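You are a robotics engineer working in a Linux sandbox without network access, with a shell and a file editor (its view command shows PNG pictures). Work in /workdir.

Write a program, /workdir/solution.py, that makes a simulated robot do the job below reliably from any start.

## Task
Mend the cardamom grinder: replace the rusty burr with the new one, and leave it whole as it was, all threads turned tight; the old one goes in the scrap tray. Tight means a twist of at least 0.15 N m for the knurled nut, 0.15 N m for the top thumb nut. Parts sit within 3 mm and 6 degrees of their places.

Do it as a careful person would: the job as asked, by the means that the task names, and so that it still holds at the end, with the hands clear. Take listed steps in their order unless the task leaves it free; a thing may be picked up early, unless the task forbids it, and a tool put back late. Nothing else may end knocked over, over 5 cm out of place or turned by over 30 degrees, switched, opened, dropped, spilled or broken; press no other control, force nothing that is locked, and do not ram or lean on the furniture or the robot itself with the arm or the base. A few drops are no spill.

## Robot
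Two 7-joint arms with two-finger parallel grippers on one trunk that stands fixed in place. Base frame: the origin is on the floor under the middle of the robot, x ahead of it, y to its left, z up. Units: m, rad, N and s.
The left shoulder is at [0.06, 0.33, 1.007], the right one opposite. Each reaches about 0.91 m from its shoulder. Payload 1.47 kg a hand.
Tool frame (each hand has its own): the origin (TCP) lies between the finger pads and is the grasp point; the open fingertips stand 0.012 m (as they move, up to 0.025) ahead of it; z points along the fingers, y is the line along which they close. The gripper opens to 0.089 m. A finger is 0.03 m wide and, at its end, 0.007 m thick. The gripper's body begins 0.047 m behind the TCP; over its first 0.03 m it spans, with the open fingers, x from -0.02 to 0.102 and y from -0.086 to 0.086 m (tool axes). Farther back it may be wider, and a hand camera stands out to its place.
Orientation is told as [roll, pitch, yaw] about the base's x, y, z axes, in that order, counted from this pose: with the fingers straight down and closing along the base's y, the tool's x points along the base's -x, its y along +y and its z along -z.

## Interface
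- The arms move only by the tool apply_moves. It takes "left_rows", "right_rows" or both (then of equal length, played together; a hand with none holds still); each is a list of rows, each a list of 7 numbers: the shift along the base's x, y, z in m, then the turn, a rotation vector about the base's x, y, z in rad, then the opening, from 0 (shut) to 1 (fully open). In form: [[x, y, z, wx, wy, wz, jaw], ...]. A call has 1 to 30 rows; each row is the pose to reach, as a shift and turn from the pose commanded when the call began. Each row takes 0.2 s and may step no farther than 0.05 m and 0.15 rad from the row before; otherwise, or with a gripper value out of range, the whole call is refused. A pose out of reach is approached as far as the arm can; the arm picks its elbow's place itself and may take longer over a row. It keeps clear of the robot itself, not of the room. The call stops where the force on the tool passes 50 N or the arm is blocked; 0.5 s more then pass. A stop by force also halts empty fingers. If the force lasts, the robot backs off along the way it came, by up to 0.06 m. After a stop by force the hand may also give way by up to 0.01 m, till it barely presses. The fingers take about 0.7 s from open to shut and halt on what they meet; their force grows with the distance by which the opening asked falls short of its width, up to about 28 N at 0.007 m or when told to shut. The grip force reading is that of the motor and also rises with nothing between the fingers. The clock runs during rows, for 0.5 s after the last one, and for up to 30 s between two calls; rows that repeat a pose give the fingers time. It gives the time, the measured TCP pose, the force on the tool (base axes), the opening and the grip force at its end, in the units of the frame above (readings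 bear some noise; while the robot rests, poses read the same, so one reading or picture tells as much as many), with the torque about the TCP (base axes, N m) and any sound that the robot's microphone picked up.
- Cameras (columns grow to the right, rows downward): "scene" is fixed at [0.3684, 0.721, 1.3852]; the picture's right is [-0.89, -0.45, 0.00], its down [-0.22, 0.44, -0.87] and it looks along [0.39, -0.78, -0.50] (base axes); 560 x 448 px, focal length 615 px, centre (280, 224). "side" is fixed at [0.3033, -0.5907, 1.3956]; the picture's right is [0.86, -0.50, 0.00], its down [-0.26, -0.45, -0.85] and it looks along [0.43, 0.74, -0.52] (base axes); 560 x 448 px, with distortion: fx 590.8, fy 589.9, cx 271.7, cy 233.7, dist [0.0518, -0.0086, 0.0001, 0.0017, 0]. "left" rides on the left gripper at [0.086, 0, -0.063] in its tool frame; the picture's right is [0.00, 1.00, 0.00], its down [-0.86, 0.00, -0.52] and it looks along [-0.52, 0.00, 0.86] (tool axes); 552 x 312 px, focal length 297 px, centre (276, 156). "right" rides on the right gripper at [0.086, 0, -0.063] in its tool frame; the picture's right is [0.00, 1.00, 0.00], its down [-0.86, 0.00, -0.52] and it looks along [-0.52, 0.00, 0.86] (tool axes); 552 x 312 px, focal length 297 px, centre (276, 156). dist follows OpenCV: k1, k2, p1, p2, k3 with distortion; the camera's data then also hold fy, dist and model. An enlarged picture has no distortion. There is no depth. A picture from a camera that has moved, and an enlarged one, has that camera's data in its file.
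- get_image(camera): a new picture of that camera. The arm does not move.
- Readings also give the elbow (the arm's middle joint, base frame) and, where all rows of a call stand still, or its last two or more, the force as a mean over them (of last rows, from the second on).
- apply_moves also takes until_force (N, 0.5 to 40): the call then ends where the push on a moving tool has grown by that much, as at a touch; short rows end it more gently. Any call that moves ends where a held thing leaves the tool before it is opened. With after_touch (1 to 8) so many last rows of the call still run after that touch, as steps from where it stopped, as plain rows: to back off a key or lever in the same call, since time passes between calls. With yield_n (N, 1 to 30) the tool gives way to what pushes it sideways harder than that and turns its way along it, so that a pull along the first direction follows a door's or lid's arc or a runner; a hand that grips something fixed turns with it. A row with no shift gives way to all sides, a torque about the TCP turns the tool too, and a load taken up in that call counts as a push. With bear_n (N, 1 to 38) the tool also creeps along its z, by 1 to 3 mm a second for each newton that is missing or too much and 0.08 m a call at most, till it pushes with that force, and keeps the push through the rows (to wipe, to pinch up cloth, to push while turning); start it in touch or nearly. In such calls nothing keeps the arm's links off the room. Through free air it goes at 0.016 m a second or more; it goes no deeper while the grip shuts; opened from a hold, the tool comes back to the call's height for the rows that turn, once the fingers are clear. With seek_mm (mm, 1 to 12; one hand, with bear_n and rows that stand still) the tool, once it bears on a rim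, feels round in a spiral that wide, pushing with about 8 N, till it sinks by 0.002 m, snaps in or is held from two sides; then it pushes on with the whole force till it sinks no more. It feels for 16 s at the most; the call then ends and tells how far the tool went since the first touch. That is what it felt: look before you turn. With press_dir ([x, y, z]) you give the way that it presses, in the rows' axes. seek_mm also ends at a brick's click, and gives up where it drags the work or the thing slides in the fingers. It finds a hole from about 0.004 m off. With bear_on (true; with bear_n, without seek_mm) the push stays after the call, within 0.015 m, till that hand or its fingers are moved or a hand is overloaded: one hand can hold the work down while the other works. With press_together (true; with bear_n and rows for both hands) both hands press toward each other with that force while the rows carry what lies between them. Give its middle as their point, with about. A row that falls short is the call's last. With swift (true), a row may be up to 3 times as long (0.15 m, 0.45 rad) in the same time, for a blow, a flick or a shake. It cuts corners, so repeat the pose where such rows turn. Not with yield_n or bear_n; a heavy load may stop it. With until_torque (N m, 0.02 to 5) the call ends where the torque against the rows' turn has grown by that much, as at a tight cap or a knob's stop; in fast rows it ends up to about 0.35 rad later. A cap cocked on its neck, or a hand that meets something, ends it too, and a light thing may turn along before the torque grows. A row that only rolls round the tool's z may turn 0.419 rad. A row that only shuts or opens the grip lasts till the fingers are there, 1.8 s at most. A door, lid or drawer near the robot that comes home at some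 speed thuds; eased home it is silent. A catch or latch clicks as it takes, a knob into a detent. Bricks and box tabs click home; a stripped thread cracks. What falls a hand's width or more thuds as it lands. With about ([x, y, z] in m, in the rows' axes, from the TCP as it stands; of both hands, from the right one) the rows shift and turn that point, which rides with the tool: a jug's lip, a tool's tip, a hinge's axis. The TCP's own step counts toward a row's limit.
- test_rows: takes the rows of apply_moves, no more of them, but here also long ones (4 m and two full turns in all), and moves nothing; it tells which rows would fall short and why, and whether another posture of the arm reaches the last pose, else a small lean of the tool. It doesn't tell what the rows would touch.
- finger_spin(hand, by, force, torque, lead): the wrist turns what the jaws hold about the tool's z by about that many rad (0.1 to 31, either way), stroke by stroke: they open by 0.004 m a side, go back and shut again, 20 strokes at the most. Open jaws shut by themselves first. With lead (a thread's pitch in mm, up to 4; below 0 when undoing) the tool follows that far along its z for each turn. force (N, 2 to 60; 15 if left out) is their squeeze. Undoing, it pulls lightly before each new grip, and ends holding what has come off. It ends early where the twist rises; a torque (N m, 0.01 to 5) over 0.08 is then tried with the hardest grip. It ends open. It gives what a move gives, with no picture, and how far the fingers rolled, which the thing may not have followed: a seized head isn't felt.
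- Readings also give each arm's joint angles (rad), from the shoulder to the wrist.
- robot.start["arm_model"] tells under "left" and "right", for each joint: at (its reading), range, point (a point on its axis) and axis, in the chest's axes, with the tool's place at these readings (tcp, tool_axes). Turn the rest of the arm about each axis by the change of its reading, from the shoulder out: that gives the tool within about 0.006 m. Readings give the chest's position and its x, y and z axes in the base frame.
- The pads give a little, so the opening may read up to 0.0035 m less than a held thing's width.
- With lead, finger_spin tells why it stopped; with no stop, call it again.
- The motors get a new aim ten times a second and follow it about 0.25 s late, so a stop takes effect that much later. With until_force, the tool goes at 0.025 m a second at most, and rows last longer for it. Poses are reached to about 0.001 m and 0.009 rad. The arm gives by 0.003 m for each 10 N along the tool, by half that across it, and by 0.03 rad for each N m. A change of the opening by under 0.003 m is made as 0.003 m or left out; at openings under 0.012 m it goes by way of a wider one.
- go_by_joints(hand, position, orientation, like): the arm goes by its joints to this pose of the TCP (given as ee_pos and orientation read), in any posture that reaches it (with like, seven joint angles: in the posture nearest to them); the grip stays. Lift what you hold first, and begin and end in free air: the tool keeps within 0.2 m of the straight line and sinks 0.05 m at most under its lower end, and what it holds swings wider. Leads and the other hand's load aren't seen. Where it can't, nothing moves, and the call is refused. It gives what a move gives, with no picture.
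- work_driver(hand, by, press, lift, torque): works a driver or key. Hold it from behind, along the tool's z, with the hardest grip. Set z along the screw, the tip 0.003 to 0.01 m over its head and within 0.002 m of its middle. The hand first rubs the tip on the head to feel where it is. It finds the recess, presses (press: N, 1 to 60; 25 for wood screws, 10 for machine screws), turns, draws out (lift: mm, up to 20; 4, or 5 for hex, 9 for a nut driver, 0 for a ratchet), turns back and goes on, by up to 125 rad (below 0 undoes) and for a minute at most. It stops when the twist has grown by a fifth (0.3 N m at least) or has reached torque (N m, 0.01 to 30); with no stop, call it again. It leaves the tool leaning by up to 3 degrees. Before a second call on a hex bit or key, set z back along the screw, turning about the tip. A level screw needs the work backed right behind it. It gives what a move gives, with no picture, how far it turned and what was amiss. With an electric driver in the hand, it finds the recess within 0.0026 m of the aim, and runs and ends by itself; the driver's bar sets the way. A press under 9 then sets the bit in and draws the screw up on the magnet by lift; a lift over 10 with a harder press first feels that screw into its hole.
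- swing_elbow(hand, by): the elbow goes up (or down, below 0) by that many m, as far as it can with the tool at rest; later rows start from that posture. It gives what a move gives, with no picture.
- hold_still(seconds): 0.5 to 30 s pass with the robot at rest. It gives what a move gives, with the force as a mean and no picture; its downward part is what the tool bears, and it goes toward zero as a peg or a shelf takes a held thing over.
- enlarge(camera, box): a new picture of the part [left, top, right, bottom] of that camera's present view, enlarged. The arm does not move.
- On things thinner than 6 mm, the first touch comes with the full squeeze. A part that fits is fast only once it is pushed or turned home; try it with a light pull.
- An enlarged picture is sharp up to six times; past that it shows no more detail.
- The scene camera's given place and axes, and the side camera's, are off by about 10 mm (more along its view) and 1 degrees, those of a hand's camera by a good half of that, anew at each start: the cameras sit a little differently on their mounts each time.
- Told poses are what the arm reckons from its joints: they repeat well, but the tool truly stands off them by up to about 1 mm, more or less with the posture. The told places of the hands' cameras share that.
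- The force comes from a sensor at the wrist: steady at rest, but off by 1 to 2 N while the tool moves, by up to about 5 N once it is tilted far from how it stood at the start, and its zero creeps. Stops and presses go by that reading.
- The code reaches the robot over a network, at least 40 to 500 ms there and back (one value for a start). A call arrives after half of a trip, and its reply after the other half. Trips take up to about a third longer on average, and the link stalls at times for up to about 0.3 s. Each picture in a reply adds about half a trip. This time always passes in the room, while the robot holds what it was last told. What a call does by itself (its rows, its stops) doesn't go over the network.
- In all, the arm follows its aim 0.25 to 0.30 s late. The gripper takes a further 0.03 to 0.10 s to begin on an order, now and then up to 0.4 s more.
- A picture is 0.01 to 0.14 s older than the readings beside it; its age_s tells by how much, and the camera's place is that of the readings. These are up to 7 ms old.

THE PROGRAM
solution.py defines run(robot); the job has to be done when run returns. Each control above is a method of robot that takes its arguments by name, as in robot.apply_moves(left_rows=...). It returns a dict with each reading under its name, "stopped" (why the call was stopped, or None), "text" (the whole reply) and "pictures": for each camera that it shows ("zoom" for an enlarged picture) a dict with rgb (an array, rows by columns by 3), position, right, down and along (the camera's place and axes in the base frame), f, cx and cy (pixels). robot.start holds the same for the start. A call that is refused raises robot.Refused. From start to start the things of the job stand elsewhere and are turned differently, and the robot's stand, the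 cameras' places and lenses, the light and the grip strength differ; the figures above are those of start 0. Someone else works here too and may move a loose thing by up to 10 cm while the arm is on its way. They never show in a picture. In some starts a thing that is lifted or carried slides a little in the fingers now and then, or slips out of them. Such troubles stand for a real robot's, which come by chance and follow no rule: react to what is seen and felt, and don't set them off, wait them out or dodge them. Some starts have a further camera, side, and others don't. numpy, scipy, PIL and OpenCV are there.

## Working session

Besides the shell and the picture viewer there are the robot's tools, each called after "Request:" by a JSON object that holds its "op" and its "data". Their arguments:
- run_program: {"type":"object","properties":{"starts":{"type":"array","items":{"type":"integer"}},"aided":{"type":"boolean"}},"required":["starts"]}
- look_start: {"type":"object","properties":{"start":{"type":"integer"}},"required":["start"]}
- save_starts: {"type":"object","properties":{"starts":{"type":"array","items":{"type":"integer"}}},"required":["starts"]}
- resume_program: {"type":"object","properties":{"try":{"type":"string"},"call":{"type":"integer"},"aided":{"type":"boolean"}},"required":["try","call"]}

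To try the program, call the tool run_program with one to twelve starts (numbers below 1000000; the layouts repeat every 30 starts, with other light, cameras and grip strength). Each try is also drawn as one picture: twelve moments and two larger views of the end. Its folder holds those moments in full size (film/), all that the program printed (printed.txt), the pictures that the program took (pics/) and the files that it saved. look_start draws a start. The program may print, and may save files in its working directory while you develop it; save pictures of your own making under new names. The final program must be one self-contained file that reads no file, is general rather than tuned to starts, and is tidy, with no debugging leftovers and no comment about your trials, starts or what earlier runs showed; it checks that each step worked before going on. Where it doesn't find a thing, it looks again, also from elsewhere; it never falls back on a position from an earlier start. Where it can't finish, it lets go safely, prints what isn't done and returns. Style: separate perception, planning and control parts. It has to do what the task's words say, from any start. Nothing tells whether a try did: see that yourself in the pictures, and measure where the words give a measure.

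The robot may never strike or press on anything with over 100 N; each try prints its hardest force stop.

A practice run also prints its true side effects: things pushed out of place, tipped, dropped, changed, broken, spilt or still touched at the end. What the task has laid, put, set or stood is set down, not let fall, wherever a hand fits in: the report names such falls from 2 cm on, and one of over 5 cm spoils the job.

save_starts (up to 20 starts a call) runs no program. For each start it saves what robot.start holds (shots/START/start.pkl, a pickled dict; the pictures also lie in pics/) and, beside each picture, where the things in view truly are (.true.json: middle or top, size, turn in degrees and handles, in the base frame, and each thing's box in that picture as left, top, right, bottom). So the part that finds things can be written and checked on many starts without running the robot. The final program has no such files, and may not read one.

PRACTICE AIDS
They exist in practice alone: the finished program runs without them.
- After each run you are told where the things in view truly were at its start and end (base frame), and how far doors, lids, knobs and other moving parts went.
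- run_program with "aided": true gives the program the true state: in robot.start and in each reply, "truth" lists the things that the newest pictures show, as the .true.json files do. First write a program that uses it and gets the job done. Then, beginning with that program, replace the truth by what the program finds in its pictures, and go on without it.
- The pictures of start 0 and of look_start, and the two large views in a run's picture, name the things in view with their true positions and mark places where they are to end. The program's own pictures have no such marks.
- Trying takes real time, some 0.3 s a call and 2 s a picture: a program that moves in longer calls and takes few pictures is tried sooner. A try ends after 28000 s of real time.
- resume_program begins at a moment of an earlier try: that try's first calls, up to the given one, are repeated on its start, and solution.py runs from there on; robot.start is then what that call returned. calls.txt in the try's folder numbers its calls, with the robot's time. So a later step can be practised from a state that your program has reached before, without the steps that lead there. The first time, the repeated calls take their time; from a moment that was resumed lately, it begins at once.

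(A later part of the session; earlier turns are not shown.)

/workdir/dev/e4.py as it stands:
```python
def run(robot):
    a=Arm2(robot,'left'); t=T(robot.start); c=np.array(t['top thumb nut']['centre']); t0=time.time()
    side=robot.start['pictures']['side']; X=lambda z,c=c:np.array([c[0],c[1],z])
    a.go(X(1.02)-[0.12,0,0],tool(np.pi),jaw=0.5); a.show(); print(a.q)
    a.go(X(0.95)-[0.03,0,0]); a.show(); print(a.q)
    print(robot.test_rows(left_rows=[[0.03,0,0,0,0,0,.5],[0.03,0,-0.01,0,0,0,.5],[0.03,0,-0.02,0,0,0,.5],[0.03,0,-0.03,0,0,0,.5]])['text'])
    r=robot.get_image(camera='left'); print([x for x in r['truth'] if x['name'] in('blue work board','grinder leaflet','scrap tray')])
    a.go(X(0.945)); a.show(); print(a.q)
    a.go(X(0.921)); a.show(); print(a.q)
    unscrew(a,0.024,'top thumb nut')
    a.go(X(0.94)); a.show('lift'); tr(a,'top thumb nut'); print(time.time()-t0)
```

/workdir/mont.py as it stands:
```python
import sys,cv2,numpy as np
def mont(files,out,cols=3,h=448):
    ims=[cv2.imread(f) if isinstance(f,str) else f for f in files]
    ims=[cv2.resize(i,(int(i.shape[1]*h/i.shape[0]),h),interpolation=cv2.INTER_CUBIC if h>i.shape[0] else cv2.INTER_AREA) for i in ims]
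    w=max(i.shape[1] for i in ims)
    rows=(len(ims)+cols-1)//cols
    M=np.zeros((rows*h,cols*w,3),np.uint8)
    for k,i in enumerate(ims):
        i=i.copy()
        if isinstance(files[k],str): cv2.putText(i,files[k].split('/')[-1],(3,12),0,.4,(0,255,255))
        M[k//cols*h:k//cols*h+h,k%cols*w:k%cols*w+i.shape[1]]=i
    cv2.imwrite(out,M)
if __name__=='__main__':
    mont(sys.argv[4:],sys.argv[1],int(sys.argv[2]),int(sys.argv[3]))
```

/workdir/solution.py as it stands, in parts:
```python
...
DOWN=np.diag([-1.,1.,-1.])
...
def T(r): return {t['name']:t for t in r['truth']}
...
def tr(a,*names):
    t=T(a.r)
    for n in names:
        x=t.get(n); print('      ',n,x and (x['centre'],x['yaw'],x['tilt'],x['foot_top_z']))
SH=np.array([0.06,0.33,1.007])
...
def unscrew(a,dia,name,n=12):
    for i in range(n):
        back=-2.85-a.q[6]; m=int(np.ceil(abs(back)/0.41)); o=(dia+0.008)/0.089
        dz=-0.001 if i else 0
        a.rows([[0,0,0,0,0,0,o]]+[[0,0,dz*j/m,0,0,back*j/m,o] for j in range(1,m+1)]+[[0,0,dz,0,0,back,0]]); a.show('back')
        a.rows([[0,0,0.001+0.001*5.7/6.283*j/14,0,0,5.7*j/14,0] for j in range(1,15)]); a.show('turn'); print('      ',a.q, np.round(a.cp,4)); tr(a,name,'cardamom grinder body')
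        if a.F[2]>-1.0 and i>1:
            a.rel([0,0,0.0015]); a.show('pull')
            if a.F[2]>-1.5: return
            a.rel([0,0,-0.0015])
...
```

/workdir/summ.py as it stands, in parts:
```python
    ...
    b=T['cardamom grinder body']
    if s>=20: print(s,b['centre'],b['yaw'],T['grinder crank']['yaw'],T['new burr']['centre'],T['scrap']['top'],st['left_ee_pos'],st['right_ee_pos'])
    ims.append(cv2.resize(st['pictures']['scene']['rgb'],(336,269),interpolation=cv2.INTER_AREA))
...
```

```bash
cd /workdir; d=$(ls -d runs/*|tail -1); echo $d; grep -v -e 'grinder body' -e '^back' -e '^       \[' $d/log.txt | cut -c1-260; ls $d/pics/*.png | wc -l;  python3 mont.py m.png 3 340 $(ls $d/pics/*.png | grep -v -e 000_ -e side)
```

```text
runs/008_start23
down       t=77.8 p=[0.5493 0.2395 0.7648] o=[-0.002, 0.002, -3.142] F=[0.3 0.  0.3] M=[-0.01  0.    0.01] w=0.0237 g=28.0 stop=stopped in row 4 (left hand): the force on the tool changed by as much as was asked; the commanded pose now lies on the row's line, 
       top thumb nut ([0.548, 0.24, 0.748], -97.0, 0, [0.737, 0.758])
       top thumb nut ([0.548, 0.24, 0.747], -97.0, 0, [0.737, 0.758])
crank      t=89.6 p=[0.6205 0.1254 0.9082] o=[0.0, -0.007, 1.295] F=[0.1 0.1 0. ] M=[-0.03 -0.01  0.  ] w=0.0221 g=27.6 stop=None []
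       grinder crank ([0.612, 0.096, 0.894], -105.0, 7, [0.874, 0.914])
lift       t=92.5 p=[0.6205 0.1254 0.9392] o=[0.0, -0.007, 1.295] F=[ 0.  -0.3 -0.5] M=[0.05 0.   0.  ] w=0.0221 g=28.0 stop=None []
       grinder crank ([0.612, 0.096, 0.925], -105.0, 7, [0.905, 0.945])
down       t=97.9 p=[0.6304 0.3104 0.765 ] o=[0.0, 0.002, 1.29] F=[0.2 0.3 0.6] M=[-0.06  0.02  0.01] w=0.0221 g=27.8 stop=None []
       grinder crank ([0.621, 0.281, 0.753], -106.0, 2, [0.737, 0.77])
       grinder crank ([0.621, 0.282, 0.752], -106.0, 0, [0.737, 0.767])
knurl      t=110.2 p=[0.6204 0.1251 0.8965] o=[0.003, -0.004, -3.14] F=[ 0.  -0.3  0. ] M=[0.05 0.01 0.  ] w=0.0439 g=0.0 stop=None []
turn       t=118.0 p=[0.6207 0.1249 0.8972] o=[0.002, -0.007, -0.632] F=[ 1.1 -3.2 -0.3] M=[ 0.01 -0.02 -0.02] w=0.0312 g=28.1 stop=None []
       knurled nut ([0.62, 0.126, 0.877], -104.0, 0, [0.872, 0.882])
turn       t=126.2 p=[0.6206 0.1252 0.898 ] o=[0.0, -0.007, -0.508] F=[ 2.1 -3.1 -2.6] M=[-0.04 -0.01 -0.03] w=0.0312 g=27.8 stop=None []
       knurled nut ([0.62, 0.126, 0.878], -142.0, 0, [0.873, 0.883])
turn       t=135.4 p=[0.6211 0.1247 0.8988] o=[0.002, -0.007, -0.506] F=[ 1.  -3.2 -2.5] M=[ 0.01 -0.05 -0.02] w=0.0317 g=27.7 stop=None []
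       knurled nut ([0.62, 0.126, 0.879], 173.0, 0, [0.874, 0.884])
turn       t=144.6 p=[0.6203 0.1254 0.8999] o=[-0.002, -0.007, -0.511] F=[ 1.8 -3.1 -1.8] M=[-0.04 -0.03 -0.03] w=0.0333 g=27.8 stop=None []
       knurled nut ([0.62, 0.126, 0.88], 139.0, 0, [0.875, 0.885])
turn       t=152.8 p=[0.6207 0.1251 0.9005] o=[0.0, -0.007, -0.512] F=[ 1.1 -2.9 -2.1] M=[-0.02  0.01 -0.02] w=0.0341 g=27.7 stop=None []
       knurled nut ([0.62, 0.126, 0.881], 105.0, 0, [0.876, 0.886])
turn       t=161.2 p=[0.6205 0.1255 0.9016] o=[-0.003, -0.005, -0.52] F=[ 1.  -2.2  0. ] M=[-0.03  0.06  0.01] w=0.0328 g=27.6 stop=None []
       knurled nut ([0.62, 0.126, 0.883], 74.0, 0, [0.878, 0.888])
pull       t=162.1 p=[0.6205 0.1255 0.9016] o=[-0.003, -0.004, -0.522] F=[ 1.  -1.4 -3.3] M=[-0.02  0.01  0.02] w=0.0328 g=27.8 stop=None []
turn       t=171.4 p=[0.6206 0.126  0.9027] o=[0.0, -0.005, -0.518] F=[ 0.1 -0.6 -0.4] M=[-0.01  0.06  0.  ] w=0.0312 g=27.9 stop=None []
       knurled nut ([0.62, 0.127, 0.884], 38.0, 0, [0.879, 0.889])
pull       t=172.3 p=[0.6209 0.126  0.9047] o=[-0.002, -0.005, -0.52] F=[ 0.4  0.1 -0.6] M=[-0.01  0.06  0.  ] w=0.0312 g=27.8 stop=None []
lift       t=174.6 p=[0.6202 0.1261 0.9403] o=[-0.002, -0.005, -0.52] F=[ 0.5 -0.1 -0.6] M=[0.   0.07 0.  ] w=0.0312 g=27.3 stop=None []
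       knurled nut ([0.62, 0.127, 0.922], 38.0, 0, [0.916, 0.927])
down       t=182.0 p=[0.5518 0.3199 0.772 ] o=[-0.002, -0.005, -3.14] F=[0.4 0.1 0.6] M=[-0.02  0.07  0.  ] w=0.0 g=22.5 stop=stopped in row 2 (left hand): the force on the tool changed by as much as was asked; the commanded pose now lies on the row's line, as
       knurled nut ([0.551, 0.322, 0.742], -113.0, 0, [0.737, 0.747])
       knurled nut ([0.551, 0.321, 0.742], -113.0, 0, [0.737, 0.747])
hopper     t=193.7 p=[0.6207 0.1253 0.8838] o=[0.002, 0.002, 1.815] F=[-0.1 -0.1  0.2] M=[0.01 0.   0.01] w=0.0307 g=0.1 stop=None []
grip       t=194.9 p=[0.6207 0.1253 0.8838] o=[0.002, 0.002, 1.815] F=[0.  0.  0.5] M=[-0.03  0.03  0.01] w=0.02 g=27.6 stop=None []
lift       t=200.1 p=[0.6199 0.1255 0.9855] o=[0.0, 0.002, 1.815] F=[ 0.4  0.1 -1.8] M=[-0.02  0.07  0.  ] w=0.02 g=27.7 stop=None []
       grinder hopper ([0.62, 0.127, 0.944], -76.0, 0, [0.915, 0.972])
       grinding ring ([0.62, 0.127, 0.816], -76.0, 0, [0.805, 0.827])
down       t=206.7 p=[0.7412 0.2694 0.8078] o=[0.0, 0.0, 1.815] F=[0.4 0.  0.4] M=[-0.03  0.04  0.01] w=0.02 g=27.9 stop=stopped in row 4 (left hand): the force on the tool changed by as much as was asked; the commanded pose now lies on the row's line, as far 
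       grinder hopper ([0.74, 0.27, 0.766], -76.0, 0, [0.737, 0.795])
       grinder hopper ([0.74, 0.27, 0.766], -76.0, 0, [0.737, 0.795])
ring       t=232.1 p=[0.619  0.1251 0.8573] o=[0.004, 0.001, 3.14] F=[-0.1  0.6  0.4] M=[-0.04  0.02 -0.01] w=0.0619 g=0.0 stop=stopped in row 3 (left hand): the force on the tool changed by as much as was asked; the commanded pose now lies on the row's line, 
281.7031898498535
20
```

View /workdir/m.png

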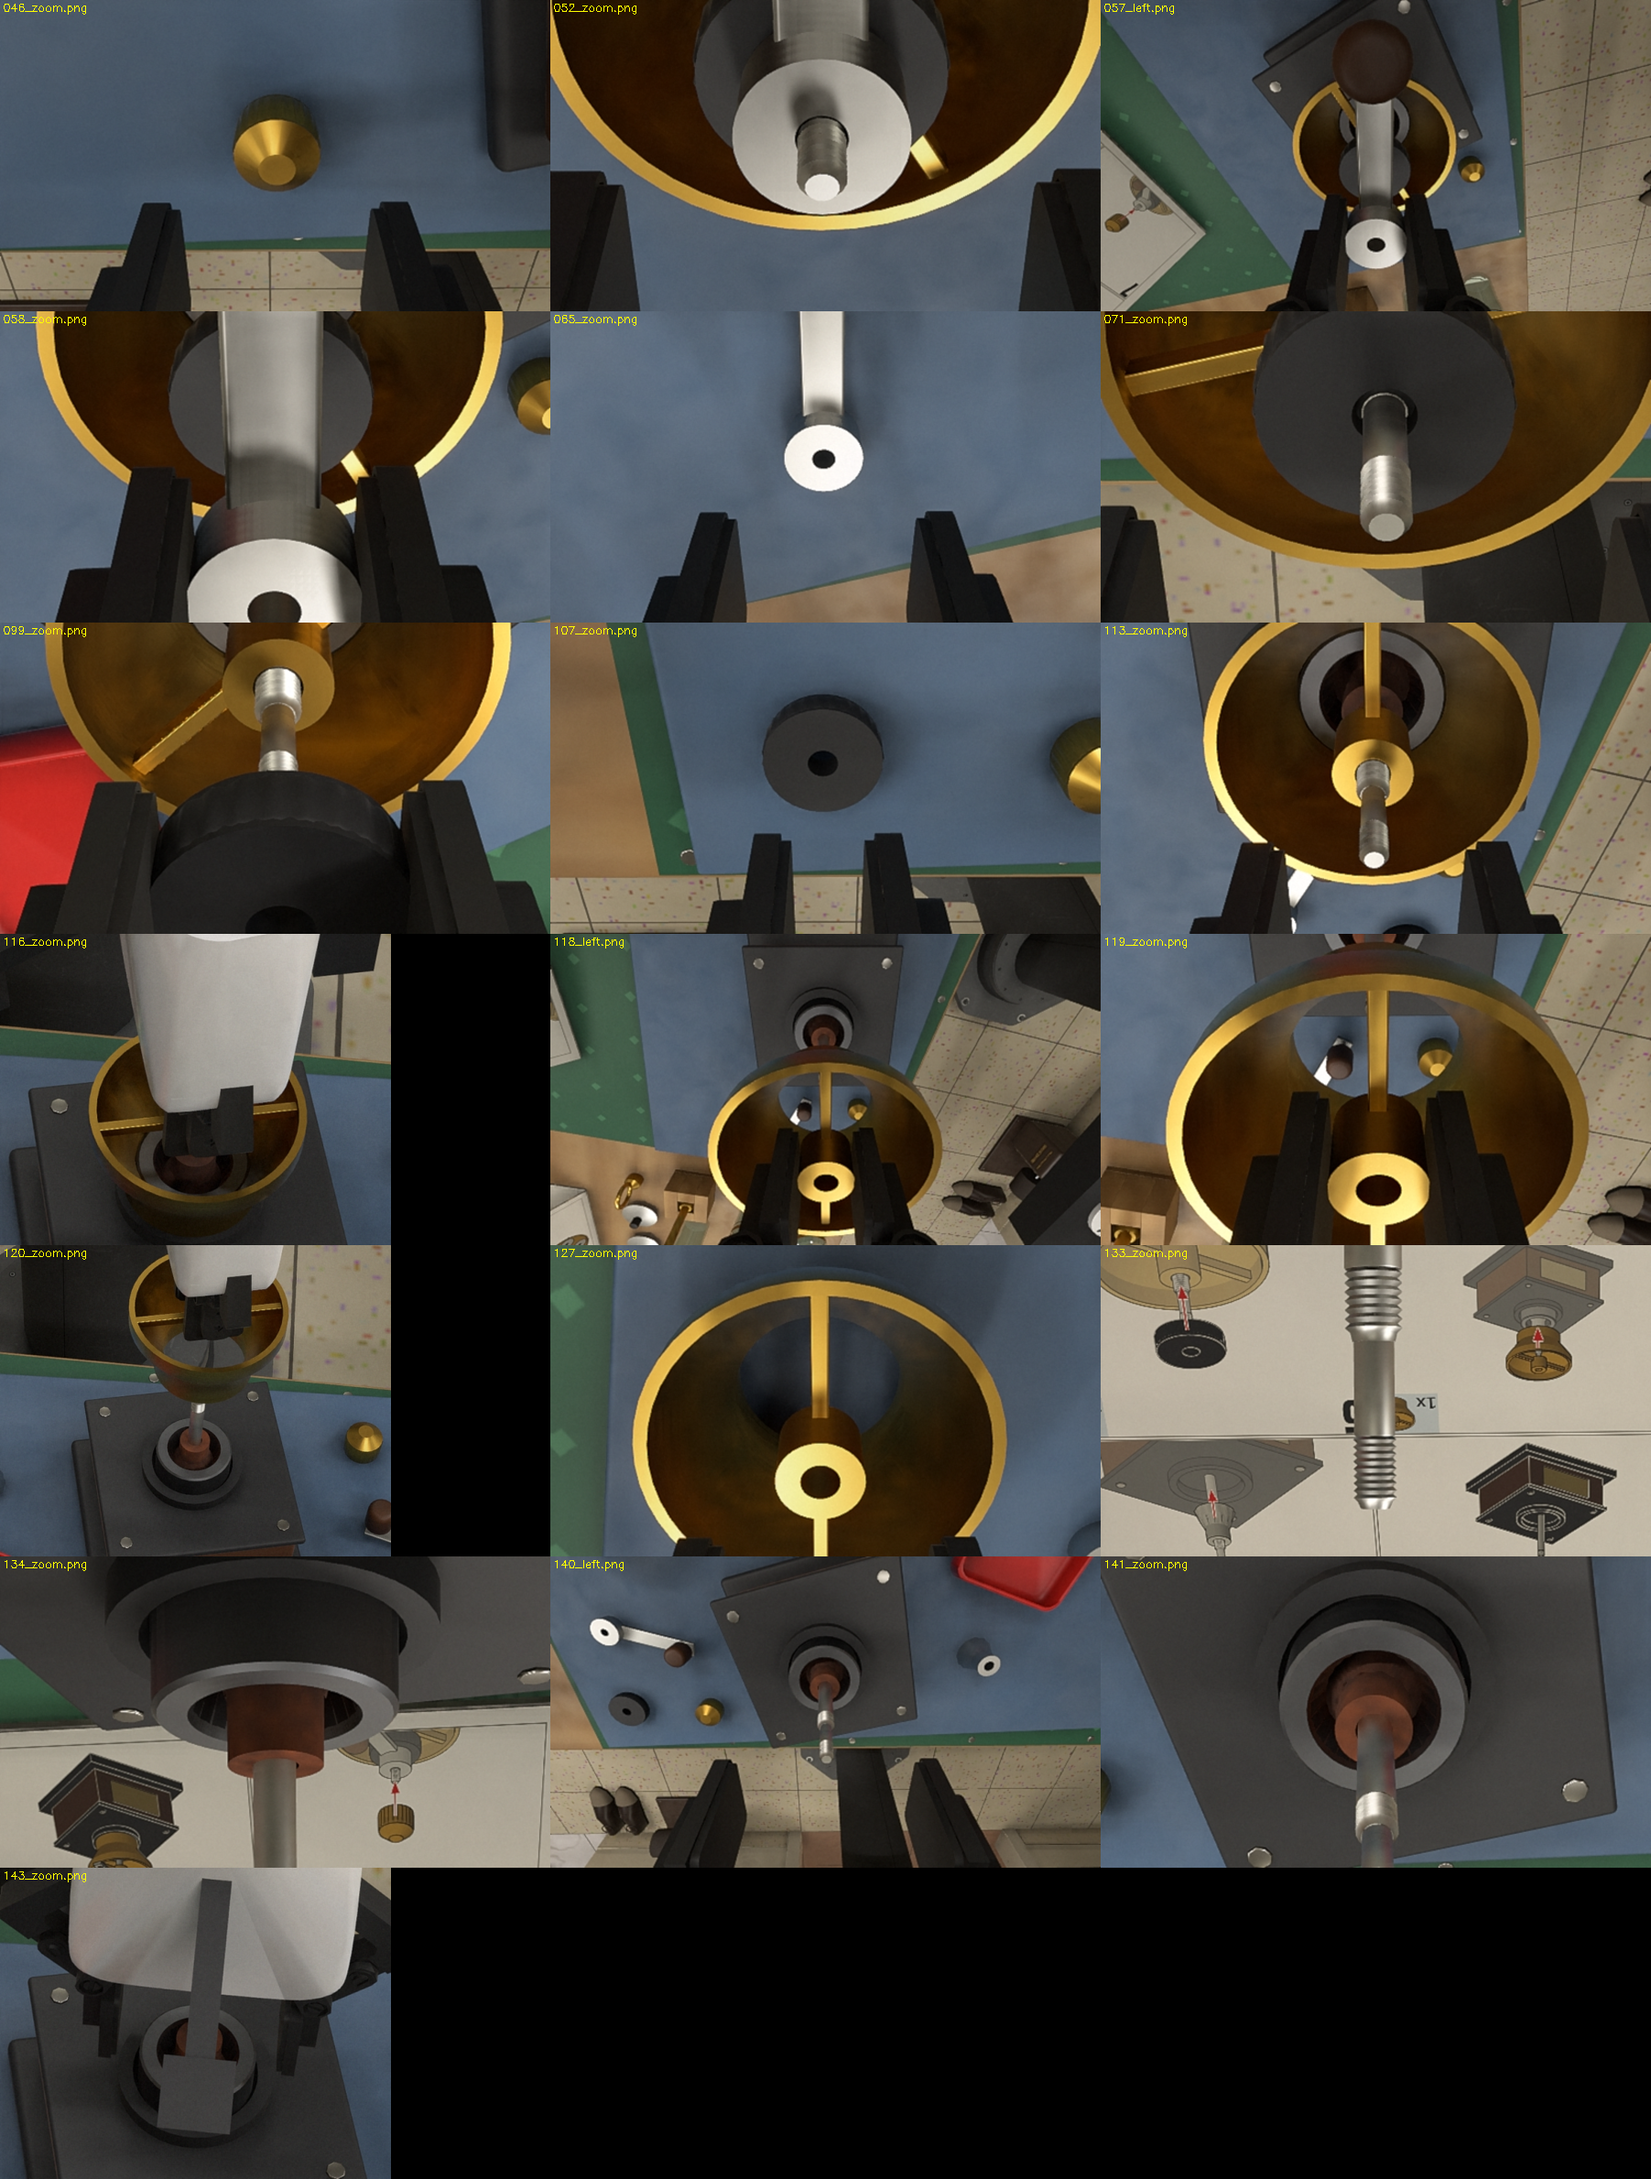

